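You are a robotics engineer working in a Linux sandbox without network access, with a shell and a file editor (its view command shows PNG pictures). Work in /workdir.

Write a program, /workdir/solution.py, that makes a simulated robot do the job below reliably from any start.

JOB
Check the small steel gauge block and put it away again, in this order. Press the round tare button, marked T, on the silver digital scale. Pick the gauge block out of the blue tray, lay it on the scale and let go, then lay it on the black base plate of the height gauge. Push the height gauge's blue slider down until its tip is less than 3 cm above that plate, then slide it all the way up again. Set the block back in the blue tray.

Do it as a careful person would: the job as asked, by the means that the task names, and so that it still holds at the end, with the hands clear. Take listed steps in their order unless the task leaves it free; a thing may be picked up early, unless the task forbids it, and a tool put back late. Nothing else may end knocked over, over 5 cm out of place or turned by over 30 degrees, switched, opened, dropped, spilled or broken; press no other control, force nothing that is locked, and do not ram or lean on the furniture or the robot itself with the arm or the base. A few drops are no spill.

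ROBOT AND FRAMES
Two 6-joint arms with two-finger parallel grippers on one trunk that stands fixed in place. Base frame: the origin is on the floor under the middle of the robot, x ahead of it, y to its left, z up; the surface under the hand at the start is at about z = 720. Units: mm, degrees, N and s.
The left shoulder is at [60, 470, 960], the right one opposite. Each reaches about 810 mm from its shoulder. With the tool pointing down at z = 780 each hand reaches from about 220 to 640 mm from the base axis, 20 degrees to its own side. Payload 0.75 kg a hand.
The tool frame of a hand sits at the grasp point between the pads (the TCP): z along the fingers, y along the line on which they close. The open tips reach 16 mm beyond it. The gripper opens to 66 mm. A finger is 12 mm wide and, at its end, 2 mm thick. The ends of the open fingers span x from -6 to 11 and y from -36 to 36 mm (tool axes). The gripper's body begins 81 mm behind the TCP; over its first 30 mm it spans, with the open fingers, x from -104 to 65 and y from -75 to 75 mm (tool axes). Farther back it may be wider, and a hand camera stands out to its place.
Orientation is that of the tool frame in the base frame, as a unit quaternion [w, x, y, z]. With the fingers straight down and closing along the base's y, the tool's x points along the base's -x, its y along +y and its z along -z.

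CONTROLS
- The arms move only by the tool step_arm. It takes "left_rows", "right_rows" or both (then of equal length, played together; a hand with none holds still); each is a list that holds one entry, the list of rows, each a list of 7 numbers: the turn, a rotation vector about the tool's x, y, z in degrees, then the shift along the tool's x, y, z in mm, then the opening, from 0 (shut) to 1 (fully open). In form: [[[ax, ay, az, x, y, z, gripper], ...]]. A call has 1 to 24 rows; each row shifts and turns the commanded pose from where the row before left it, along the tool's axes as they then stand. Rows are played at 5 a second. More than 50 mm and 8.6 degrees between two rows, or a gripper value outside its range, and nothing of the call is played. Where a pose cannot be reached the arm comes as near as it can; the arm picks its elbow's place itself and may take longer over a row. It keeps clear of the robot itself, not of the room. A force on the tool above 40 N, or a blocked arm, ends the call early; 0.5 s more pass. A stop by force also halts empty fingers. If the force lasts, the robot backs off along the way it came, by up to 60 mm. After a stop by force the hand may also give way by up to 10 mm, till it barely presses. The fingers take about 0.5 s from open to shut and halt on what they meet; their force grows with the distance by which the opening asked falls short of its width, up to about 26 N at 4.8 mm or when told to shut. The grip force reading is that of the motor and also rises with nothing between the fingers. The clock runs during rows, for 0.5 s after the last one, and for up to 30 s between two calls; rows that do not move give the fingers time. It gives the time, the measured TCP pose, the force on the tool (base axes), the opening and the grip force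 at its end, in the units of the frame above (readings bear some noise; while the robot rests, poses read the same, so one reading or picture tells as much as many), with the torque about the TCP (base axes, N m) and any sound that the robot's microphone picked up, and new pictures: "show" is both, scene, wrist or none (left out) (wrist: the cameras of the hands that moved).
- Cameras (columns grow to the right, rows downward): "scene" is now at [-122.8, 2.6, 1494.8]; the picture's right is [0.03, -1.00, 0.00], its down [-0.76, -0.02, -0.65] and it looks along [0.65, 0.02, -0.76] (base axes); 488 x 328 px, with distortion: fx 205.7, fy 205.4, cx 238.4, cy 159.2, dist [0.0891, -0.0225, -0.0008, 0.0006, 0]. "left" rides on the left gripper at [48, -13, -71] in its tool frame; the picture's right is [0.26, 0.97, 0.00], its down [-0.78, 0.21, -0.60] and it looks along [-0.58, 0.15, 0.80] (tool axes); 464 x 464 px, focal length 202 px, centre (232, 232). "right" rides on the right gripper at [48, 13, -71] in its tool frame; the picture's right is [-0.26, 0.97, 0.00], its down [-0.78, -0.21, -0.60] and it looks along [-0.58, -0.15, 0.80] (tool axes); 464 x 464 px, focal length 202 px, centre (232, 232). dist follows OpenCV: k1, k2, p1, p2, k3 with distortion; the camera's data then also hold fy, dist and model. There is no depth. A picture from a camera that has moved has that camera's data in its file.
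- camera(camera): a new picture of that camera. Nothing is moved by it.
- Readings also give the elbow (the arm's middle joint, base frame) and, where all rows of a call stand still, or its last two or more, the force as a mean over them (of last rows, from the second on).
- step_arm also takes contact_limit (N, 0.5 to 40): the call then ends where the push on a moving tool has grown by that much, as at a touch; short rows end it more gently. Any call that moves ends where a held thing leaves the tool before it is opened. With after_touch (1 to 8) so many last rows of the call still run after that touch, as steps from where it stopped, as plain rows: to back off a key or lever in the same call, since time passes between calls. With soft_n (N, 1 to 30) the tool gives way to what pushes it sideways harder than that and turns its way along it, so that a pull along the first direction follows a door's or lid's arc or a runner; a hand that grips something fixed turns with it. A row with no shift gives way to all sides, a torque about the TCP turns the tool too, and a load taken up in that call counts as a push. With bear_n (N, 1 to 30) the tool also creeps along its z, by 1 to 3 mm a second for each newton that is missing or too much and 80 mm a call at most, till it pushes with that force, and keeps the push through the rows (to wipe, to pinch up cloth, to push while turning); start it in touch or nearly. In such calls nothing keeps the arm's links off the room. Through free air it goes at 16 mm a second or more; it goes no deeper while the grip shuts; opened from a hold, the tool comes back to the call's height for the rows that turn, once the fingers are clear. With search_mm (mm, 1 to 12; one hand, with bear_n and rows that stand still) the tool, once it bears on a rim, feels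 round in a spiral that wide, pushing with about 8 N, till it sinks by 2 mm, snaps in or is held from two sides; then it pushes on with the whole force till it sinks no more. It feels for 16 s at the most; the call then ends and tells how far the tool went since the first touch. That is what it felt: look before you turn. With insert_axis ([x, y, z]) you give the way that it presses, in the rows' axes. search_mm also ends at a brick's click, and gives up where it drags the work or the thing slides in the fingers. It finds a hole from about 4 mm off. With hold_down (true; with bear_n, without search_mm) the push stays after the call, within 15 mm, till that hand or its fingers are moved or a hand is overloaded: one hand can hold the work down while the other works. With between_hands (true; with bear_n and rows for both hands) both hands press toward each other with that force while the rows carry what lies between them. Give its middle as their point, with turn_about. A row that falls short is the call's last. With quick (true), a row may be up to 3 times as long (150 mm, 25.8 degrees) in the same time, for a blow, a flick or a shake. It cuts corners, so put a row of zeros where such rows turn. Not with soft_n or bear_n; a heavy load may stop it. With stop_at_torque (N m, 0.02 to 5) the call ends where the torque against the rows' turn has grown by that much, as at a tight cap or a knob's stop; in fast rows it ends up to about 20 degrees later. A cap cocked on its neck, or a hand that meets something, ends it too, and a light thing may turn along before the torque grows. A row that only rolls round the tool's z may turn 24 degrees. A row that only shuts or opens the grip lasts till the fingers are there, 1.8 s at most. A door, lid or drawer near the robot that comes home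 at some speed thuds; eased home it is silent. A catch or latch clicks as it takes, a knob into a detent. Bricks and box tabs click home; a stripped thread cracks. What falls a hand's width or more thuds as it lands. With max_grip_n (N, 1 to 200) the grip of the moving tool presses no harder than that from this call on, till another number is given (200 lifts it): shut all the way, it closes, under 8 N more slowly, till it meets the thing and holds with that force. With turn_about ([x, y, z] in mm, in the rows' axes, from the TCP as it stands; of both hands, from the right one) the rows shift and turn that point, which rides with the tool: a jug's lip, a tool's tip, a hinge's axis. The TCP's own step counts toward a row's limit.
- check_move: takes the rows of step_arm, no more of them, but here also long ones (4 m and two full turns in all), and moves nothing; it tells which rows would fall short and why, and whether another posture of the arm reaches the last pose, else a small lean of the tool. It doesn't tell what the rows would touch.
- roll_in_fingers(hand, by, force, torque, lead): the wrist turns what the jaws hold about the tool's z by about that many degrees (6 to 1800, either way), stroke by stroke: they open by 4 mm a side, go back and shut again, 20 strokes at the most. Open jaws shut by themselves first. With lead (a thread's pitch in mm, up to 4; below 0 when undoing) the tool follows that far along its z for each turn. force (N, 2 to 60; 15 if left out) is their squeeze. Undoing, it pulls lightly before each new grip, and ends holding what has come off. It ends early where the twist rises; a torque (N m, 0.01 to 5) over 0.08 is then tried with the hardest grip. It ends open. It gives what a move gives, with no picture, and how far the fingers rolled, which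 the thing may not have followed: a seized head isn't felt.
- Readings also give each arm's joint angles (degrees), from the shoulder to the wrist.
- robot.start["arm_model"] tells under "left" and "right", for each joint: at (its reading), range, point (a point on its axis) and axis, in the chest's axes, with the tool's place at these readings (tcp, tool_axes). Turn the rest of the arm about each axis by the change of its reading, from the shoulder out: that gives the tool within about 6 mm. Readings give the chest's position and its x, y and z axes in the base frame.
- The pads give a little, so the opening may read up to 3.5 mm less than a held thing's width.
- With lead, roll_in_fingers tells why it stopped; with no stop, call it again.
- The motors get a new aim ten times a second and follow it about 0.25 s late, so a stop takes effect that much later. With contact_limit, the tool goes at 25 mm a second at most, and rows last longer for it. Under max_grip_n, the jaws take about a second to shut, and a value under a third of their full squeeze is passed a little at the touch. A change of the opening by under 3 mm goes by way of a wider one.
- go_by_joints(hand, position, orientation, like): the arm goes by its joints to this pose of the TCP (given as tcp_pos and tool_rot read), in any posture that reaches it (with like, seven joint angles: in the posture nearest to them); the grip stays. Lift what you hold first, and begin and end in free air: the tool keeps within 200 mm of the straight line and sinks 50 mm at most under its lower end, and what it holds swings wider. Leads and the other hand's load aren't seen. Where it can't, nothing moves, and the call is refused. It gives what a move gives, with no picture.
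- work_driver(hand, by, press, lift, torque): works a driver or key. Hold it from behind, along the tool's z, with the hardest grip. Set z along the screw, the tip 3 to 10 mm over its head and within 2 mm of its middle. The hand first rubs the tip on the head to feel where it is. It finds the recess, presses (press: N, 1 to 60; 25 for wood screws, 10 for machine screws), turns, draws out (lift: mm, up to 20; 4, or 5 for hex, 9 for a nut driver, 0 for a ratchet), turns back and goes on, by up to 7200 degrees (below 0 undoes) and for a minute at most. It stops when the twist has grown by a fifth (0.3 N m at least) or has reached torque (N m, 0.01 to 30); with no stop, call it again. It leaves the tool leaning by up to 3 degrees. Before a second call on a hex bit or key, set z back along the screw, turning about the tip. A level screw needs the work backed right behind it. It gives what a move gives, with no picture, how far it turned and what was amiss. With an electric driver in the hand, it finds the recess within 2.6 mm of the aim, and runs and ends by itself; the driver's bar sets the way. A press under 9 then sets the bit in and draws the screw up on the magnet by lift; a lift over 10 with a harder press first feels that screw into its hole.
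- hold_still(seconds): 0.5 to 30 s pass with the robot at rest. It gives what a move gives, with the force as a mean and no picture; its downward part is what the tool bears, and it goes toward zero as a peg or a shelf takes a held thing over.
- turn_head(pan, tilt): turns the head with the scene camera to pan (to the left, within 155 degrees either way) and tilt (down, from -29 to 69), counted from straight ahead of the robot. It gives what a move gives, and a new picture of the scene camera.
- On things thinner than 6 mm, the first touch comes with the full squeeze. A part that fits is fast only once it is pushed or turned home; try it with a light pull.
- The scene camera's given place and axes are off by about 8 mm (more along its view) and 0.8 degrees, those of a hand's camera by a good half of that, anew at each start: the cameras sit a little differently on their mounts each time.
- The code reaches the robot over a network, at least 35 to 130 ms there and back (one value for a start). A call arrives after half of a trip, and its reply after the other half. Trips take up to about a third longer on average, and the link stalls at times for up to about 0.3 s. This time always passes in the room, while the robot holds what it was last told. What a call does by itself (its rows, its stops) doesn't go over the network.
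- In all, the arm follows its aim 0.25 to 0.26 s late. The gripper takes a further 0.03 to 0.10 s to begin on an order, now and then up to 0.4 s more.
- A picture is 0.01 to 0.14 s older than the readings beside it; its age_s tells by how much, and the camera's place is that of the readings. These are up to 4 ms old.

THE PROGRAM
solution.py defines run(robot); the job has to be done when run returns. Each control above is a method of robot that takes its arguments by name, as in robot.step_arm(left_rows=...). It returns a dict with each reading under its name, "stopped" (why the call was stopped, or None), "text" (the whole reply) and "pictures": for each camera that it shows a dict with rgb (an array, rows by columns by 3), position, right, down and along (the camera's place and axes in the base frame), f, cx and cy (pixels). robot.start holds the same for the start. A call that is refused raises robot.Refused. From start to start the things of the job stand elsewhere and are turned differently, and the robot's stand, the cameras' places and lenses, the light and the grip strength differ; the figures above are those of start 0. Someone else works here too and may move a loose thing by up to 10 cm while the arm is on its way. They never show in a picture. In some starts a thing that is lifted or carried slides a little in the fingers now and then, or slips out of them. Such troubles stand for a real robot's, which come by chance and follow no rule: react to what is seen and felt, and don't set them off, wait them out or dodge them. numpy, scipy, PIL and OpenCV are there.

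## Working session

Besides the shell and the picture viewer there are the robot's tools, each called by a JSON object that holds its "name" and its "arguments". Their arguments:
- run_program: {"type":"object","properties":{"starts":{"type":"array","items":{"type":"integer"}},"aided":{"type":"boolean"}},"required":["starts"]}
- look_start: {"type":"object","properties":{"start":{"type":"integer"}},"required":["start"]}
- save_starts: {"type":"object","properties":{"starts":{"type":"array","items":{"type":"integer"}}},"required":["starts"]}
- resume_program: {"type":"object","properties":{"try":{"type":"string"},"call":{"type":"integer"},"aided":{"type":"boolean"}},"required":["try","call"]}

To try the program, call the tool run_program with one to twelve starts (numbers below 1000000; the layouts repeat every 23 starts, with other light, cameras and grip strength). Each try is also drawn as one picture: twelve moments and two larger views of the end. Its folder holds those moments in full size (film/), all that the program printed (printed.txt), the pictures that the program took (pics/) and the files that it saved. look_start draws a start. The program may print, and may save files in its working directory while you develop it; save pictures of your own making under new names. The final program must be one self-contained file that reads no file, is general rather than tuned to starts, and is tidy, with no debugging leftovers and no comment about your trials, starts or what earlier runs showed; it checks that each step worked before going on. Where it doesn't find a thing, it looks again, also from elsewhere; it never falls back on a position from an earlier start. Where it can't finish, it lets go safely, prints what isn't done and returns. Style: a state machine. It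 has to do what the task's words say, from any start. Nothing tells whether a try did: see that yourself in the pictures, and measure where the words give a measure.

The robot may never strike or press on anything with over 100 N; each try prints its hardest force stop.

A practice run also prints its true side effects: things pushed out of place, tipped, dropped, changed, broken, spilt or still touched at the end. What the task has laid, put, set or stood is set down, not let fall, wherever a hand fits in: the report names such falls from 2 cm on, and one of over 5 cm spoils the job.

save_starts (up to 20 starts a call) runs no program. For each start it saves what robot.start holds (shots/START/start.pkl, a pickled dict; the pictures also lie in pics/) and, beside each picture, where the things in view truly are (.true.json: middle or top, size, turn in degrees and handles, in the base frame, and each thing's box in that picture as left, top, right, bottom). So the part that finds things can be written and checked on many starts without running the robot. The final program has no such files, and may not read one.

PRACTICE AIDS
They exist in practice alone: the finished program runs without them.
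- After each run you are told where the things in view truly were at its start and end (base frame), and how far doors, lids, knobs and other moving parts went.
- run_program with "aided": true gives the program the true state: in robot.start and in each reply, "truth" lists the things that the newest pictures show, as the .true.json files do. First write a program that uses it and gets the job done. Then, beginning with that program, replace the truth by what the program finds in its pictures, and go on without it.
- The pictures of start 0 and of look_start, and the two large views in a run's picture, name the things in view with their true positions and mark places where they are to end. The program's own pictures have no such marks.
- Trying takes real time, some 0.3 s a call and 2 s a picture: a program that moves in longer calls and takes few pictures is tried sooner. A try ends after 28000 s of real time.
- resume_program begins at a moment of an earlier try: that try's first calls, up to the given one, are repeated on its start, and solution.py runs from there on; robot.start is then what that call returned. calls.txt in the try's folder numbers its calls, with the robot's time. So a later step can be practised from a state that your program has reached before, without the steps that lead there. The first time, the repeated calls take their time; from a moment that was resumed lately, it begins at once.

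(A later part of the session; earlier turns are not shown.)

```bash
cd /workdir; ls; wc -l src/*.py; cat src/j_job.py
```

```text
dev
pics
runs
shots
solution.py
src
start0
v
   94 src/a_head.py
  167 src/b_models.py
  263 src/d_vision.py
   53 src/e_camera.py
   80 src/f_arm.py
  171 src/g_hand.py
  146 src/h_bench.py
  180 src/i_plan.py
  384 src/j_job.py
 1538 total


# ---------------------------------------------------------------- the job

class State(enum.Enum):
    FIND = "find the tray, the scale and the height gauge"
    TARE = "press the tare button"
    PICK = "pick up the block"
    LAY = "lay the block down"
    CHECK = "check where the block lies"
    SLIDE_DOWN = "push the slider down"
    SLIDE_UP = "slide the slider up"
    CLEAR = "take the hands away"
    DONE = "done"


# The steps of the job, each with the state that begins it and the thing that the block goes to.
STEPS = [("find the things", State.FIND, None),
         ("press the tare button", State.TARE, None),
         ("lay the block on the scale", State.PICK, "scale"),
         ("lay the block on the base plate", State.PICK, "gauge"),
         ("push the slider down", State.SLIDE_DOWN, None),
         ("slide the slider up", State.SLIDE_UP, None),
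         ("set the block back in the tray", State.PICK, "tray"),
         ("take the hands away", State.CLEAR, None)]
TRIES_A_STEP = 7
HEAD_POSES = [(0, 52), (30, 50), (-30, 50), (0, 40), (55, 55), (-55, 55)]


class Job:
    def __init__(self, robot):
        self.robot = robot
        self.hands = [Hand(robot, side) for side in ("left", "right")]
        self.hand = None
        self.bench = Bench()
        self.step = 0
        self.grip = None
        self.fork = None
        self.lost_at = None
        self.glances = []

    def run(self):
        actions = {State.FIND: self.find, State.TARE: self.tare, State.PICK: self.pick, State.LAY: self.lay,
                   State.CHECK: self.check, State.SLIDE_DOWN: self.slide_down, State.SLIDE_UP: self.slide_up,
                   State.CLEAR: self.clear}
        state, failures = State.FIND, collections.Counter()
        while state is not State.DONE:
            try:
                state = actions[state]()
            except (Trouble, self.robot.Refused) as trouble:
                print(f"Could not {state.value}: {trouble}.")
                failures[self.step] += 1
                if failures[self.step] >= TRIES_A_STEP:
                    return self.give_up()
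                state = self.recover()
        print("The job is done.")

    def next_step(self):
        self.step += 1
        return STEPS[self.step][1] if self.step < len(STEPS) else State.DONE

    @property
    def target(self):
        return STEPS[self.step][2]

    # ------------------------------------------------------------ moving and looking

    def park(self, hand):
        hand.travel(Pose((330, hand.arm.shoulder[1], 1120), pointing(0, 0)), self.bench.all())

    def use(self, hand):
        """Make this the working hand, with the other one out of the way."""
        if self.hand not in (None, hand):
            self.park(self.hand)
        self.hand = hand

    def look_over(self, names):
        """Find things with the head camera, turning the head until each has been seen well."""
        best = dict.fromkeys(names, 0.0)
        for pan, tilt in HEAD_POSES:
            view = head_view(self.robot.turn_head(pan=pan, tilt=tilt)["pictures"]["scene"])
            for name in [name for name in names if best[name] < SURE]:
                thing = self.bench.overview(view, name)
                if thing and thing.score > max(best[name], 0.3):
                    self.bench.update(name, thing)
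                    best[name] = thing.score
            if min(best.values()) >= SURE:
                return
        if missing := [name for name in names if not best[name]]:
            raise Trouble(f"the {' and the '.join(missing)} did not show")

    def find_anew(self, name):
        """Doubt where a thing was taken to be, and search the whole bench for it."""
        self.bench.mistakes[name].append(self.bench.things[name].place)
        if self.hand:
            self.park(self.hand)
        self.look_over([name])

    def look_at(self, name, pose, distance=130):
        """Take the working hand to where it sees a working pose, and find the thing there."""
        for farther in (0, 70):
            self.hand.travel(plan_vantage(self.hand, self.bench, pose, distance + farther), self.bench.all())
            if not self.hand.laden and self.hand.opening < FULL_OPENING:
                self.hand.set_opening(FULL_OPENING)
            view = self.hand.view()
            if name is None or self.bench.survey(view, name):
                self.hand.level = view.level
                return view
        self.find_anew(name)
        raise Trouble(f"the {name} was not where it had been")

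    def track(self, name):
        """Find a thing again from close by."""
        view = self.hand.view()
        found = self.bench.track(view, self.bench.things[name], 16)
        if found is None:
            raise Trouble(f"the {name} was not where it had been")
        self.bench.update(name, found)
        self.hand.level = view.level

    def aim_at(self, name, plan):
        """Look from near the pose that plan gives, until that pose holds still; returns the last plan."""
        for _ in range(3):
            try:
                hand, pose, choice = plan()
            except Trouble:
                self.find_anew(name)
                raise
            self.use(hand)
            before = self.bench.things[name]
            self.look_at(name, pose)
            after = self.bench.things[name]
            if norm(after.place - before.place) < 40 and abs(wrap(after.yaw - before.yaw)) < 12:
                break
        return choice

    # ------------------------------------------------------------ the states

    def find(self):
        for hand in self.hands:
            hand.mount.measure(self.robot.start["pictures"][hand.side], self.robot.start[f"{hand.side}_grip_width"])
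            self.park(hand)
            hand.measure_mount()
        self.look_over(MODELS)
        self.hands = rank_hands(self.hands, self.bench)
        return self.next_step()

    def tare(self):
        def plan():
            hand, *style = plan_press(self.hands, self.bench)
            return hand, button_pose(self.bench.things["scale"], *style), style

        def button():
            return button_pose(self.bench.things["scale"], *style)

        style = self.aim_at("scale", plan)
        hand = self.hand
        hand.opening = 0
        for height in (45, 16):
            hand.settle(button().raised(height), 2.5)
            self.track("scale")
        hand.settle(button().raised(10), 1.5)
        hand.sink(button(), 8, 8, click=True)
        pressed = hand.clicked
        if pressed:
            hand.move([hand.pose.raised(-2)])
        hand.settle(hand.pose.raised(60), 10, 15)
        if not pressed:
            raise Trouble("the button did not click")
        return self.next_step()

    def seek_block(self):
        """Find the block: where it was lost, then over each of the things."""
        bench = self.bench
        spots = [bench.things[name].to_world(TOPS[name][0]) for name in TOPS]
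        if self.lost_at is not None:
            spots = [self.lost_at] * 2 + sorted(spots, key=lambda spot: norm(spot - self.lost_at))
        for spot in spots:
            hand, pose = plan_glance(self.hands, bench, spot, self.glances)
            self.glances.append(pose)
            self.use(hand)
            nearest = min(bench.things, key=lambda name: bench.things[name].distance(spot))
            if bench.find_block(self.look_at(nearest, pose), spot):
                return
        raise Trouble("the block did not show")

    def lose_block(self, why):
        bench = self.bench
        bench.mistakes["block"].append(bench.block.place)
        self.lost_at, bench.block = bench.block.place, None
        return Trouble(why)

    def see_block(self, view, distance):
        """Find the block in the working hand's view; tells whether it lies within that distance of before."""
        before = self.bench.block
        if not self.bench.find_block(view, before.place):
            raise self.lose_block("the block was not where it had been")
        self.hand.level, after = view.level, self.bench.block
        return (after.model is before.model and norm(after.place - before.place) < distance
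                and abs(wrap(after.yaw - before.yaw, 180)) < 12)

    def pick(self):
        bench = self.bench

        def grasp():
            return grip_pose(bench.block.place, heading + wrap(bench.block.yaw - heading, 90), tilt)

        if bench.block is None:
            self.seek_block()
        for _ in range(3):
            hand, tilt, quarter, opening = plan_carry(self.hands, bench, bench.block, self.target)
            heading = bench.block.yaw + 90 * quarter
            self.use(hand)
            if self.see_block(self.look_at(bench.support, grasp()), 20):
                break
        else:
            raise Trouble("the block does not lie still")
        hand.opening = opening
        for height in (48, 16):
            hand.settle(grasp().raised(height), 2.5)
            if not self.see_block(hand.view(), 16):
                raise Trouble("the block has moved")
        trail = hand.sink(grasp(), -1, 4)
        if trail is not None:
            if hand.pose.place[2] > grasp().place[2] + 4:
                raise Trouble("something holds the fingers up")
            hand.ease(trail)
        hand.set_opening(0)
        thickness = 2 * bench.block.model.half[1 - quarter % 2]
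        if not -4.5 < hand.width - thickness < 2:
            hand.set_opening(opening)
            raise self.lose_block("the fingers did not get a proper hold")
        self.grip = Grip(bench.block.model, tilt, quarter, opening, hand.pose.place[2] - grasp().place[2])
        hand.laden, bench.block, self.glances = True, None, []
        hand.settle(hand.pose.raised(max(BENCH + 85 - hand.pose.place[2], 35)), 10, 10, step=15)
        return State.LAY

    def lay(self):
        bench, hand, grip, name = self.bench, self.hand, self.grip, self.target

        def plan():
            _, spot, heading = cheapest([plan_lay(hand, bench, name, grip.tilt, grip.quarter, grip.opening)], name)
            return hand, grip_pose(bench.things[name].to_world(spot), heading, grip.tilt), (spot, heading)

        def goal():
            return grip_pose(bench.things[name].to_world(spot), heading, grip.tilt).raised(grip.height)

        spot, heading = self.aim_at(name, plan)
        hand.settle(goal().raised(52), 4)
        self.track(name)
        hand.settle(goal().raised(14), 3)
        trail = hand.sink(goal(), 14, 4)
        if trail is None:
            raise Trouble("the block met nothing to lie on")
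        hand.ease(trail)
        self.let_go()
        x, y, z = bench.things[name].to_world(spot)
        bench.block, bench.support = Thing(grip.model, x, y, heading - 90 * grip.quarter, z), name
        hand.settle(hand.pose.raised(50), 8, 12)
        return State.CHECK

    def let_go(self):
        self.hand.laden = False
        self.hand.set_opening(self.grip.opening)

    def check(self):
        bench = self.bench
        self.see_block(self.look_at(bench.support, self.hand.pose.raised(-45)), 20)
        if not bench.lies_on(self.target, bench.block.place, BEDS):
            raise Trouble("the block lies beside its place")
        return self.next_step()

    def fork_at(self, travel):
        return fork_pose(self.bench.things["gauge"], travel, *self.fork)

    def read_slider(self):
        view = self.hand.view()
        travel = self.bench.measure_slider(view)
        if travel is None:
            raise Trouble("the slider did not show")
        self.hand.level = view.level
        return travel

    def fork_slider(self):
        """Put the fingers above and below the slider's tab; returns how far it is down."""
        def plan():
            hand, self.fork = plan_fork(self.hands, self.bench)
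            return hand, self.fork_at(self.bench.things["gauge"].travel), None

        self.aim_at("gauge", plan)
        travel = self.read_slider()
        self.hand.opening = 50
        for distance in (60, 36):
            self.hand.settle(self.fork_at(travel).backed(distance), 2.5, 4)
            travel = self.read_slider()
        self.hand.settle(self.fork_at(travel).backed(12), 2.5, 5, step=8)
        self.hand.settle(self.fork_at(travel), 2.5, 5, step=8)
        return travel

    def stroke(self, path):
        """Move the forked fingers, and reckon how far that takes the slider."""
        gauge, play = self.bench.things["gauge"], fork_play(self.fork.tilt)
        try:
            self.hand.move(path)
        finally:
            middle = self.fork_at(0).place[2] - self.hand.pose.place[2]
            gauge.travel = float(np.clip(np.clip(gauge.travel, middle - play, middle + play), 0, STROKE))

    def leave_slider(self):
        self.hand.set_opening(FULL_OPENING)
        middle, self.fork = self.fork_at(self.bench.things["gauge"].travel), None
        for distance in (7, 15, 24, 36, 60):
            self.hand.move(self.hand.pose.line_to(middle.backed(distance), 8))

    def slide_down(self):
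        start = self.fork_slider()
        self.hand.set_opening(FORK_OPENING)
        end = SLIDE + fork_play(self.fork.tilt)
        for travel in [*stages(start, end, 20), end]:
            self.stroke(self.hand.pose.line_to(self.fork_at(travel), 7))
        self.hand.set_opening(FULL_OPENING)
        height = TIP[2] - self.read_slider() - PLATE_TOP
        if height > 26:
            raise Trouble(f"the tip is still {height:.0f} mm above the plate")
        return self.next_step()

    def slide_up(self):
        start = self.bench.things["gauge"].travel if self.fork else self.fork_slider()
        hand, gauge = self.hand, self.bench.things["gauge"]
        start -= fork_play(self.fork.tilt) - 3
        hand.set_opening(FORK_OPENING)
        hand.settle(self.fork_at(start), 5, 6, step=8)
        top = -fork_play(90) - 3
        for travel in [*stages(start, top + 8, 18), top + 3, top, top]:
            tilt = lifting_tilt(hand, gauge, travel, self.fork.bearing, self.fork.roll, hand.joints(hand.pose)[1])
            self.fork = self.fork._replace(tilt=tilt)
            self.stroke(hand.pose.line_to(self.fork_at(travel), 6))
            if gauge.travel < 3 and hand.finger_force > 4.5:
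                break
        for _ in range(3):
            if hand.finger_force > 3.5:
                hand.move([hand.pose.raised(-6)])
        self.leave_slider()
        travel = self.read_slider()
        if travel > 3.5:
            raise Trouble(f"the slider is still {travel:.0f} mm down")
        return self.next_step()

    def clear(self):
        self.park(self.hand)
        return self.next_step()

    # ------------------------------------------------------------ troubles

    def recover(self):
        """Back the working hand away from what it was at; returns the state to go on in."""
        hand = self.hand
        if hand is not None:
            if hand.laden and hand.width < 5:
                hand.laden, self.lost_at = False, hand.pose.to_world(PAD) * (1, 1, 0) + BENCH * EZ
            with contextlib.suppress(Trouble, self.robot.Refused):
                if self.fork:
                    self.leave_slider()
                elif hand.pose.place[2] < BENCH + 100:
                    hand.settle(hand.pose.raised(BENCH + 100 - hand.pose.place[2]), 10, 12)
            self.fork = None
        return State.LAY if hand is not None and hand.laden else STEPS[self.step][1]

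    def give_up(self):
        """Set down what is held, take the hands away and say what is left undone."""
        self.recover()
        with contextlib.suppress(Trouble, self.robot.Refused):
            if self.hand is not None and self.hand.laden:
                self.hand.sink(self.hand.pose.raised(BENCH + 15 - self.hand.pose.place[2]), 10, 4)
                self.let_go()
                self.recover()
        with contextlib.suppress(Trouble, self.robot.Refused):
            if self.hand is not None:
                self.park(self.hand)
        print("Not done: " + "; ".join(step[0] for step in STEPS[self.step:]) + ".")


def run(robot):
    Job(robot).run()
```

```bash
cd /workdir; cat src/h_bench.py
```

```text
# ---------------------------------------------------------------- what is known of the bench

FINE = (9, 6, 4, 3, 2, 1.5)
SURE = 0.42


def plane(reach, step):
    return grid(span(reach, step), span(reach, step), [0])


def best_fit(view, tries, spread, level_spread, reaches, others=()):
    """The best (thing, level) that these tries lead to, or (None, None)."""
    fits = [view.fit([guess], [spread], level, level_spread, reaches, others) for guess, level in tries]
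    return max(((things[0], level) for things, level in fits), key=lambda fit: fit[0].evidence, default=(None, None))


def head_view(picture):
    """The view of the head camera, blind where the robot's own platform is."""
    eye = np.array(picture["position"], float)
    view = View(picture, axes_of(picture), eye, eye)
    corners = view.pixels(grid((-100, 182), (-620, 620), [835]))
    view.clear &= cv2.fillConvexPoly(np.zeros(view.clear.shape, np.uint8), cv2.convexHull(corners.astype(np.int32)), 1) == 0
    return view


class Bench:
    """The things as last seen, and the block with the name of what it lies on."""

    def __init__(self):
        self.things = {}
        self.block, self.support = None, "tray"
        self.mistakes = collections.defaultdict(list)

    def all(self, but=None):
        return [thing for name, thing in self.things.items() if name != but]

    def trust(self, name, thing):
        """Lowered for each time that the named thing was taken to be there, and was not."""
        return 0.85 ** sum(norm(place - thing.place) < 25 for place in self.mistakes[name])

    def update(self, name, thing):
        if name == self.support and self.block:
            old = self.things[name]
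            x, y, z = thing.to_world(old.to_local(self.block.place))
            self.block = Thing(self.block.model, x, y, self.block.yaw + thing.yaw - old.yaw, z)
        self.things[name] = thing

    def overview(self, view, name):
        """The best match for a thing on the whole bench, facing the robot and clear of the others; or None."""
        shifts = grid(np.arange(170, 850, 14), span(750, 14), [0])
        guess = Thing(MODELS[name], 0, 0, 0, travel=self.things[name].travel if name in self.things else 0)
        for other in self.all(but=name):
            shifts = shifts[other.distance(guess.place + shifts) > 40]
        found = []
        for guess, level in view.search(guess, shifts, span(90, 7.5), [view.level], 2, 20, by_surface=True):
            (thing,), level = view.fit([guess], [(20, 20, 10, 5)], level, (0.5, 0.5, 8), (4, 3, 2, 1.5, 1))
            thing.score = view.proof(thing, level) * self.trust(name, thing)
            found.append(thing)
        return max(found, key=lambda thing: thing.score, default=None)

    def survey(self, view, name):
        """Find a thing near where it was, and the view's level with it; tells whether it was found."""
        guess, others = self.things[name], self.all(but=name)
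        tilts = view.level + grid(span(3, 3), span(3, 3), [0])
        for shifts, turns in ((plane(42, 6), span(4, 4)), (plane(140, 7), span(30, 6))):
            tries = view.search(guess, shifts, turns, tilts, 4, 5) + [(guess, view.level)]
            best, level = best_fit(view, tries, (30, 30, 8, 4), (4, 4, 12), FINE, others)
            if best.score > SURE + 0.06:
                break
        if best.score < SURE or best.seen < 0.15:
            return False
        found = {name: best}
        for other in [key for key in self.things if key != name]:
            tries = view.search(self.things[other], plane(54, 6), span(4, 4), [level], 4, 3)
            thing, _ = best_fit(view, tries, (20, 20, 5, 0), (3, 3, 6), FINE, list(found.values()))
            if thing and thing.score > SURE and thing.seen > 0.25:
                found[other] = thing
        things, view.level = view.fit(list(found.values()), [(15, 15, 3, 0)] * len(found), level, (4, 4, 12), FINE[1:])
        if things[0].score < best.score - 0.1:
            found, things, view.level = {name: best}, [best], level
        for key, thing in zip(found, things):
            self.update(key, thing)
        return True

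    def track(self, view, thing, reach):
        """The thing found again within reach of where it was, and the view's level with it; or None."""
        tries = view.search(thing, plane(reach, 2), span(8, 4), [view.level], 2, 4) + [(thing, view.level)]
        others = [other for other in self.all() if other is not thing]
        found, level = best_fit(view, tries, (8, 8, 5, 0), (0.7, 0.7, 4), FINE[2:], others)
        if found.score < 0.34 or found.evidence < 0.07 or norm(found.place - thing.place) > reach + 2:
            return None
        view.level = level
        return found

    def measure_slider(self, view):
        """How far the slider is down, from the view of the gauge; None if it doesn't show."""
        gauge = self.things["gauge"]
        guesses = [gauge.moved(dtravel=travel - gauge.travel) for travel in np.arange(-3, STROKE + 4, 3)]
        guesses.sort(key=lambda guess: -view.rate(guess, plane(8, 2), view.level, 3).max())
        tilts = view.level + grid(span(4, 2), span(4, 2), [0])
        tries = [(guess, view.level) for guess in guesses[:3]]
        tries += [t for guess in guesses[:2] for t in view.search(guess, plane(12, 3), span(3, 3), tilts, 3, 2)]
        found, level = best_fit(view, tries, (10, 10, 4, 6), (3, 3, 6), FINE[1:])
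        if found.score < SURE:
            return None
        view.level = level
        self.update("gauge", found)
        return found.travel

    def spot_block(self, view, centre, reach):
        """The clearest block within reach of a place, lying on anything in any way, and its support."""
        found = []
        for support, model in itertools.product([*self.things, None], BLOCK_LIES):
            guess = Thing(model, centre[0], centre[1], 0, BENCH + (TOPS[support][0][2] if support else 0))
            shifts = plane(reach, 3)
            shifts = shifts[self.lies_on(support, guess.place + shifts)]
            if not len(shifts):
                continue
            likelihood = (1 if model is BLOCK else 0.85) * (1 if support else 0.9)
            for guess, level in view.search(guess, shifts, np.arange(0, 180, 10), [view.level], 2, 6, by_surface=True):
                (block,), level = view.fit([guess], [(5, 5, 8, 0)], level, (0, 0, 2), FINE[2:], self.all())
                block.score = view.proof(block, level, self.all()) * likelihood * self.trust("block", block)
                found.append((block, support))
        return max((pair for pair in found if pair[0].score > SURE), key=lambda pair: pair[0].score, default=(None, None))

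    def find_block(self, view, centre):
        """Look for the block where it was, which needs little proof, and else all about; tells whether it shows."""
        rest = view.apart_from(self.all())
        block, support = self.block and self.track(rest, self.block, 14), self.support
        if block and not (rest.likeness(block)[0] > 0.4 and self.lies_on(support, block.place)):
            block = None
        if block is None or rest.proof(block, rest.level, self.all()) < 0.5:
            other, its_support = self.spot_block(rest, centre, 130 if self.block else 180)
            if other and (block is None or other.evidence > block.evidence + 0.08):
                block, support = other, its_support
        if block:
            self.block, self.support, view.level = block, support, rest.level
        return block is not None

    def lies_on(self, support, places, areas=TOPS):
        if support is None:
            return np.all([thing.distance(places + 2 * EZ) > 4 for thing in self.all()], axis=0)
        centre, half = areas[support]
        return (np.abs(self.things[support].to_local(places) - centre)[..., :2] < half).all(-1)
```

```bash
cd /workdir; cat src/a_head.py src/b_models.py src/g_hand.py
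```

```text
"""Tare the scale, weigh and gauge the steel block, and put it back in its tray.

Things are found by fitting wire models of them to the edges in the pictures.  The same fit
tells how the hand really lies to the bench, so the arms' soft joints are made up for at each
look.  Poses are chosen by reach and clearance, and a state machine runs and checks the steps.
"""
import collections
import contextlib
import copy
import enum
import functools
import itertools
import math

import cv2
import numpy as np
from scipy.spatial.transform import Rotation

BENCH = 720.0
EX, EY, EZ = np.eye(3)


# ---------------------------------------------------------------- geometry

def turn(vector):
    """Rotation matrix of a rotation vector in degrees."""
    return cv2.Rodrigues(np.radians(np.asarray(vector, float)))[0]


def turn_vector(rot):
    return Rotation.from_matrix(rot).as_rotvec(degrees=True)


def yawed(angle):
    return turn(angle * EZ)


def wrap(angle, period=360.0):
    return (angle + period / 2) % period - period / 2


def nearest_rotation(matrix):
    u, _, v = np.linalg.svd(matrix)
    return u @ v


def norm(vector):
    return float(np.linalg.norm(vector))


def span(reach, step):
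    return np.arange(-int(reach / step), int(reach / step) + 1) * float(step)


def stages(start, end, step):
    return np.linspace(start, end, 1 + math.ceil(abs(end - start) / step))[1:]


def grid(*axes):
    return np.array(list(itertools.product(*axes)), float)


def axes_of(picture):
    return np.array([picture["right"], picture["down"], picture["along"]], float).T


class Pose:
    """Place and turn of a tool."""

    def __init__(self, place, rot):
        self.place = np.array(place, float)
        self.rot = rot

    def to_world(self, local):
        return np.asarray(local) @ self.rot.T + self.place

    def to_local(self, points):
        return (np.asarray(points) - self.place) @ self.rot

    def shifted(self, vector):
        return Pose(self.place + vector, self.rot)

    def raised(self, height):
        return self.shifted(height * EZ)

    def backed(self, distance):
        return self.shifted(-distance * self.rot[:, 2])

    def line_to(self, other, step, degrees=7.0):
        """Evenly spaced poses on the straight way to another one."""
        shift, twist = other.place - self.place, turn_vector(other.rot @ self.rot.T)
        count = max(1, math.ceil(norm(shift) / step), math.ceil(norm(twist) / degrees))
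        return [Pose(self.place + shift * i / count, turn(twist * i / count) @ self.rot) for i in range(1, count + 1)]


# ---------------------------------------------------------------- models of the things

# What sets the inside of an outline off from its outside: weights of (light, blue, green).
ANY, BLUE, DARK, PALE = range(4)
CONTRAST = [None, (0, 1, 0), (-0.6, 0, 0), (0.1, -0.7, 0)]
EDGE = np.dtype([("at", "3f4"), ("along", "3f4"), ("out", "3f4"), ("face1", "3f4"), ("face2", "3f4"),
                 ("kind", "i4"), ("flat", "?"), ("slides", "?")])


def edge_points(at, along, out, face1, face2, kind, flat=False):
    edges = np.zeros(len(at), EDGE)
    for name, value in zip(EDGE.names, (at, along, out, face1, face2, kind, flat)):
        edges[name] = value
    return edges


def rounded(centre, u, v, half_u, half_v, radius, step):
    """Points and outward directions round a rectangle with rounded corners."""
    points, outs = [], []
    for a, b, half_a, half_b in ((u, v, half_u, half_v), (v, -u, half_v, half_u),
                                 (-u, -v, half_u, half_v), (-v, u, half_v, half_u)):
        count = round(2 * (half_b - radius) / step)
        for i in range(count):
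            points.append(a * half_a + b * (half_b - radius) * ((2 * i + 1) / count - 1))
            outs.append(a)
        count = round(math.pi / 2 * radius / step)
        for i in range(count):
            angle = (i + 0.5) / count * math.pi / 2
            outs.append(a * math.cos(angle) + b * math.sin(angle))
            points.append(a * (half_a - radius) + b * (half_b - radius) + radius * outs[-1])
    return np.add(centre, points), np.array(outs)


def mark(centre, u, v, half_u, half_v, radius, kind, step):
    """The outline of something printed on a face."""
    at, out = rounded(centre, u, v, half_u, half_v, radius, step)
    face = np.cross(u, v)
    return edge_points(at, np.cross(face, out), out, face, face, kind, True)


def rim(centre, half_x, half_y, radius, kind, step, up=1):
    """The level edge round the top (up 1) or the foot (up -1) of a body."""
    at, out = rounded(centre, EX, EY, half_x, half_y, radius, step)
    return edge_points(at, np.cross(EZ, out), out + up * EZ, out, up * EZ, kind)


def cuboid(centre, half, kind, step):
    parts = [rim(np.add(centre, up * half[2] * EZ), half[0], half[1], 0, kind, step, up) for up in (1, -1)]
    count = round(2 * half[2] / step)
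    for sx, sy in itertools.product((1, -1), repeat=2):
        at = [np.add(centre, np.multiply(half, (sx, sy, (2 * i + 1) / count - 1))) for i in range(count)]
        if at:
            parts.append(edge_points(at, EZ, sx * EX + sy * EY, sx * EX, sy * EY, kind))
    return np.concatenate(parts)


def sliding(edges):
    edges["slides"] = True
    return edges


class Model:
    """Edges, solid boxes (centre, half size, slides) and plain faces (points, surface) of a thing."""

    def __init__(self, edges, boxes, faces=(), symmetry=360, error=0.0):
        self.edges = np.concatenate(edges)
        self.boxes = boxes
        self.faces = faces
        self.symmetry = symmetry
        self.error = error


class Thing:
    """A model standing level at a place; travel is how far its sliding part is down."""

    def __init__(self, model, x, y, yaw, z=BENCH, travel=0.0):
        self.model = model
        self.place = np.array([x, y, z], float)
        self.yaw = yaw
        self.travel = travel
        self.score = self.seen = self.evidence = 0.0

    def moved(self, dx=0.0, dy=0.0, dyaw=0.0, dtravel=0.0):
        return Thing(self.model, self.place[0] + dx, self.place[1] + dy, self.yaw + dyaw,
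                     self.place[2], self.travel + dtravel)

    def to_world(self, local):
        return np.asarray(local) @ yawed(self.yaw).T + self.place

    def to_local(self, points):
        return (points - self.place) @ yawed(self.yaw)

    def edge_places(self):
        edges = self.model.edges
        return edges["at"] - np.outer(edges["slides"], self.travel * EZ)

    def boxes(self):
        for centre, half, slides in self.model.boxes:
            yield np.subtract(centre, slides * self.travel * EZ), np.array(half, float)

    def distance(self, points):
        """Distance of each point from the solid parts, below 0 inside."""
        local = self.to_local(points)
        nearest = np.full(local.shape[:-1], np.inf)
        for centre, half in self.boxes():
            gap = np.abs(local - centre) - half
            outside = np.linalg.norm(np.maximum(gap, 0), axis=-1)
            nearest = np.minimum(nearest, outside + np.minimum(gap.max(-1), 0))
        return nearest

    def hides(self, points, eye):
        """Which points have a solid part between them and the eye."""
        start = self.to_local(points)
        way = self.to_local(eye) - start
        way[np.abs(way) < 1e-6] = 1e-6
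        hidden = np.zeros(len(points), bool)
        for centre, half in self.boxes():
            half = np.maximum(half - 1.5, 0.3)
            low, high = (centre - half - start) / way, (centre + half - start) / way
            enter, leave = np.minimum(low, high).max(1), np.maximum(low, high).min(1)
            hidden |= (enter < leave) & (enter < 1) & (enter * np.linalg.norm(way, axis=1) > 4)
        return hidden



TRAY_FLOOR, TRAY_RIM, PAN_TOP, PLATE_TOP = 4.0, 35.0, 18.0, 40.0
BUTTON = np.array([-86.0, -55.3, 21.0])
TAB, TAB_HALF = np.array([62.0, -50.0, 192.0]), (13.0, 13.5, 6.0)
TIP, STROKE = np.array([8.0, 0.0, 130.0]), 90.0

TRAY = Model(
    [rim((0, 0, TRAY_RIM), 72.5, 57, 8.5, BLUE, 7), rim((0, 0, 1), 70.8, 55.2, 7.5, BLUE, 9, -1)],
    [((s * 71, 0, 17.5), (1.5, 57.5, 17.5), 0) for s in (1, -1)]
    + [((0, s * 56, 17.5), (72.5, 1.5, 17.5), 0) for s in (1, -1)] + [((0, 0, 2), (72, 57, 2), 0)],
    [(grid((-50, 0, 50), (-38, 38), [25]), "blue plastic")], 180)
SCALE = Model(
    [rim((0, 0, 17.5), 110, 84.8, 20.3, ANY, 11), mark((-86.2, 0, PAN_TOP), EX, EY, 12.1, 30.5, 0, ANY, 6.2),
     mark(BUTTON - 2 * EZ, EX, EY, 9, 9, 9, DARK, 3.5)],
    [((0, 0, 9), (110, 85, 9), 0)],
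    [(grid((-48, -10, 30, 70), (-55, 0, 55), [PAN_TOP]), "steel")])
GAUGE = Model(
    [cuboid((0, 0, 20), (90, 85, 20), ANY, 13.1), rim((67.7, 0, 52.7), 20, 29, 0, DARK, 8),
     rim((67.7, 0, PLATE_TOP), 20, 29, 0, DARK, 8, -1), cuboid((66.3, 0, 162), (5.2, 12, 108), ANY, 13)[-68:],
     cuboid((66.3, 0, 277), (10, 16, 1.8), DARK, 8), sliding(cuboid((62, 0, 193), (19, 32.8, 29), BLUE, 7)),
     sliding(mark((41.5, 0, 198.8), EZ, EY, 10.4, 27.7, 0, PALE, 5)), sliding(cuboid(TAB, TAB_HALF, ANY, 6))],
    [((0, 0, 20), (90, 85, 20), 0), ((67.7, 0, 46), (20, 29, 6), 0), ((66.3, 0, 160), (5.2, 12, 119), 0),
     ((62, 0, 193), (19, 32.8, 29), 1), ((22, 0, 168), (22, 5, 5), 1), ((8, 0, 148), (4, 4, 18), 1),
     (TAB, TAB_HALF, 1)],
    [(grid((-60, -25, 10), (-55, 0, 55), [PLATE_TOP]), "stone")], error=1.0)


def block_model(half):
    centre = half[2] * EZ
    top = grid((-0.65, -0.35, 0.35, 0.65), (-0.45, 0, 0.45), [2]) * half
    model = Model([cuboid(centre, half, ANY, 2.5)], [(centre, half, 0)], [(top, "polish")], symmetry=180)
    model.half = np.array(half)
    return model


BLOCK = block_model((17.5, 10, 4.5))
BLOCK_LIES = [BLOCK, block_model((17.5, 4.5, 10)), block_model((10, 4.5, 17.5))]
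MODELS = {"tray": TRAY, "scale": SCALE, "gauge": GAUGE}
# Where a block can lie on each thing: middle and half size of the whole top, and of the part meant for it.
TOPS = {"tray": ((0, 0, TRAY_FLOOR), (66, 51)), "scale": ((0, 0, PAN_TOP), (106, 81)),
        "gauge": ((0, 0, PLATE_TOP), (90, 85))}
BEDS = {"tray": TOPS["tray"], "scale": ((18, 0, PAN_TOP), (70, 73)), "gauge": ((-27, 0, PLATE_TOP), (60, 75))}


# ---------------------------------------------------------------- a hand

class Trouble(Exception):
    """A step did not go as it should."""


class Hand:
    """One arm and gripper; its poses are the readings set right by the level of its last look."""

    def __init__(self, robot, side):
        self.robot, self.side = robot, side
        self.arm = Arm(side)
        self.level = np.zeros(3)
        self.opening = FULL_OPENING
        self.laden = False
        self.note(robot.start)
        self.mount = Mount(robot.start["pictures"][side], self.read)

    def note(self, reply):
        self.reply = reply
        w, x, y, z = reply[f"{self.side}_tool_rot"]
        self.read = Pose(reply[f"{self.side}_tcp_pos"], Rotation.from_quat([x, y, z, w]).as_matrix())
        self.width = reply[f"{self.side}_grip_width"]
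        self.finger_force = reply[f"{self.side}_finger_force"]
        self.upward_force = reply[f"{self.side}_contact_force"][2]
        self.clicked = "click" in str(reply.get("heard"))

    @property
    def pose(self):
        return Pose(self.read.place + self.level[2] * EZ, turn(self.level * (1, 1, 0)) @ self.read.rot)

    def as_read(self, pose):
        return Pose(pose.place - self.level[2] * EZ, turn(self.level * (-1, -1, 0)) @ pose.rot)

    def joints(self, pose):
        return self.arm.joints(self.as_read(pose))

    def follow(self, path, rest=1, **options):
        """Play a path of poses, then some rows at rest; returns why it was cut short, or None."""
        poses = [self.read] + [self.as_read(pose) for pose in path]
        steps = [[*turn_vector(a.rot.T @ b.rot), *a.to_local(b.place)] for a, b in zip(poses, poses[1:])]
        rows = [[*map(float, step), self.opening / FULL_OPENING] for step in steps + [[0] * 6] * rest]
        for first in range(0, len(rows), 24):
            self.note(self.robot.step_arm(**{f"{self.side}_rows": [rows[first:first + 24]]}, **options))
            if self.reply["stopped"]:
                break
        return self.reply["stopped"]

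    def move(self, path, rest=1):
        stopped = self.follow(path, rest)
        if self.laden and self.width < 5:
            raise Trouble("the block slipped out of the fingers")
        if stopped:
            raise Trouble(f"the {self.side} arm was stopped: {stopped}")

    def settle(self, pose, across, upright=6.0, step=25):
        """Go straight to a pose, and correct until the readings are that near to it."""
        for _ in range(6):
            miss = pose.place - self.pose.place
            if norm(miss[:2]) < across and abs(miss[2]) < upright and norm(turn_vector(pose.rot @ self.pose.rot.T)) < 2.5:
                return
            self.move(self.pose.line_to(pose, step))
        if norm(pose.place - self.pose.place) > across + upright + 6:
            raise Trouble(f"the {self.side} hand did not get to its place")

    def sink(self, goal, beyond, push, click=False):
        """Sink in short steps on the upright line through the goal, and at most that far beyond it.

        Ends at a touch: when the force has grown by push, the tool stays behind its command, or it clicks.
        Returns how far the tool then trails its command, or None if it met nothing.
        """
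        trail, free = 0.0, 6.0
        while (left := self.pose.place[2] - goal.place[2]) > -beyond:
            aim = goal.raised(left - np.clip(left / 2, 2.5, 6))
            self.move([aim])
            short = self.pose.place[2] - aim.place[2]
            trail = max(short + (trail if short > 1 else 0), 0)
            if self.upward_force > free + push or trail > push + (1 if left < 4 else 12) or (click and self.clicked):
                return trail
            if short < 1 and left > 6:
                free = max(free, self.upward_force)
        return None

    def ease(self, trail):
        """Take the press off what the tool bears on."""
        self.move([self.pose.raised(trail + 3)])

    def set_opening(self, opening):
        self.opening = opening
        self.follow([], rest=4)

    def picture(self):
        self.follow([], show="wrist")
        return self.reply["pictures"][self.side]

    def measure_mount(self):
        self.mount.measure(self.picture(), self.width)

    def view(self):
        picture = self.picture()
        view = View(picture, self.read.rot @ self.mount.rot, self.read.to_world(self.mount.eye), self.read.place,
                    self.mount.blind(picture, self.width, self.laden))
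        view.level = self.level
        return view

    def outline(self, pose, opening):
        """Points on the hand and along the underside of the forearm."""
        elbow, wrist = self.arm.elbow_and_wrist(self.arm.joints(pose))
        return np.vstack([pose.to_world(hand_points(round(opening))), np.linspace(elbow, wrist, 8) - 45 * EZ])

    def strain(self, poses, things, opening):
        """How ill these working poses suit the arm: 0 is at ease, infinite is out of the question."""
        spare = min(self.arm.spare(self.joints(pose)) for pose in poses)
        if spare < 1:
            return math.inf
        room = math.inf
        for pose in poses:
            points = self.outline(pose, opening)
            far = np.linalg.norm(pose.to_local(points) * (1, 0, 1) - FINGERTIP, axis=1)
            room = min(room, (clearances(points, things, BENCH) * 80 / np.clip(far, 1, 80))[far > 25].min())
        if room < 4:
            return math.inf
        return (max(10 - spare, 0) / 5) ** 2 + (max(25 - room, 0) / 10) ** 2

    def route(self, goal, things):
        """The most direct way to a pose that keeps clear of the things."""
        start, step = self.pose, 25 if self.laden else 42
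        tall = max(things, key=lambda thing: thing.model.edges["at"][:, 2].max(), default=PLATFORM)

        def room(pose):
            return clearances(self.outline(pose, max(self.opening, self.width)), things, CLUTTER_TOP).min()

        def via(pose, back, height):
            away = (pose.place - tall.place) * (1, 1, 0)
            return self.arm.within_reach(pose.raised(height - pose.place[2]).shifted(back * away / max(norm(away), 1)))

        def margin(path):
            joints = np.array([self.joints(pose) for pose in [start] + path])
            if np.abs(np.diff(joints, axis=0)).max() > 25:
                return -math.inf
            if min(map(self.arm.spare, joints)) < min(self.arm.spare(joints[0]), 0):
                return -math.inf
            return min(room(pose) - min(25, *(r - 2 + 0.25 * norm(pose.place - end.place) for end, r in ends))
                       for pose in path)

        def paths():
            yield start.line_to(goal, step)
            top = max(start.place[2], goal.place[2])
            for lift, back in sorted(itertools.product((0, 30, 80, 160, 290), (0, 60, 130)), key=sum):
                a, b = via(start, back, top + lift), via(goal, back, top + lift)
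                for middle in (a.line_to(b, step), self.arm.swing(a, b, step)):
                    yield start.line_to(a, step) + middle + b.line_to(goal, step)

        ends = [(start, room(start)), (goal, room(goal))]
        best, best_margin = None, -12
        for path in paths():
            found = margin(path)
            if found >= 0:
                return path
            if found > best_margin:
                best, best_margin = path, found
        if best is None:
            raise Trouble(f"there is no clear way for the {self.side} hand")
        return best

    def travel(self, goal, things):
        path = self.route(goal, things)
        self.move([pose for a, b in zip([self.pose] + path, path) for pose in a.line_to(b, 48, 8.4)])
        self.settle(goal, 10, 12)
```

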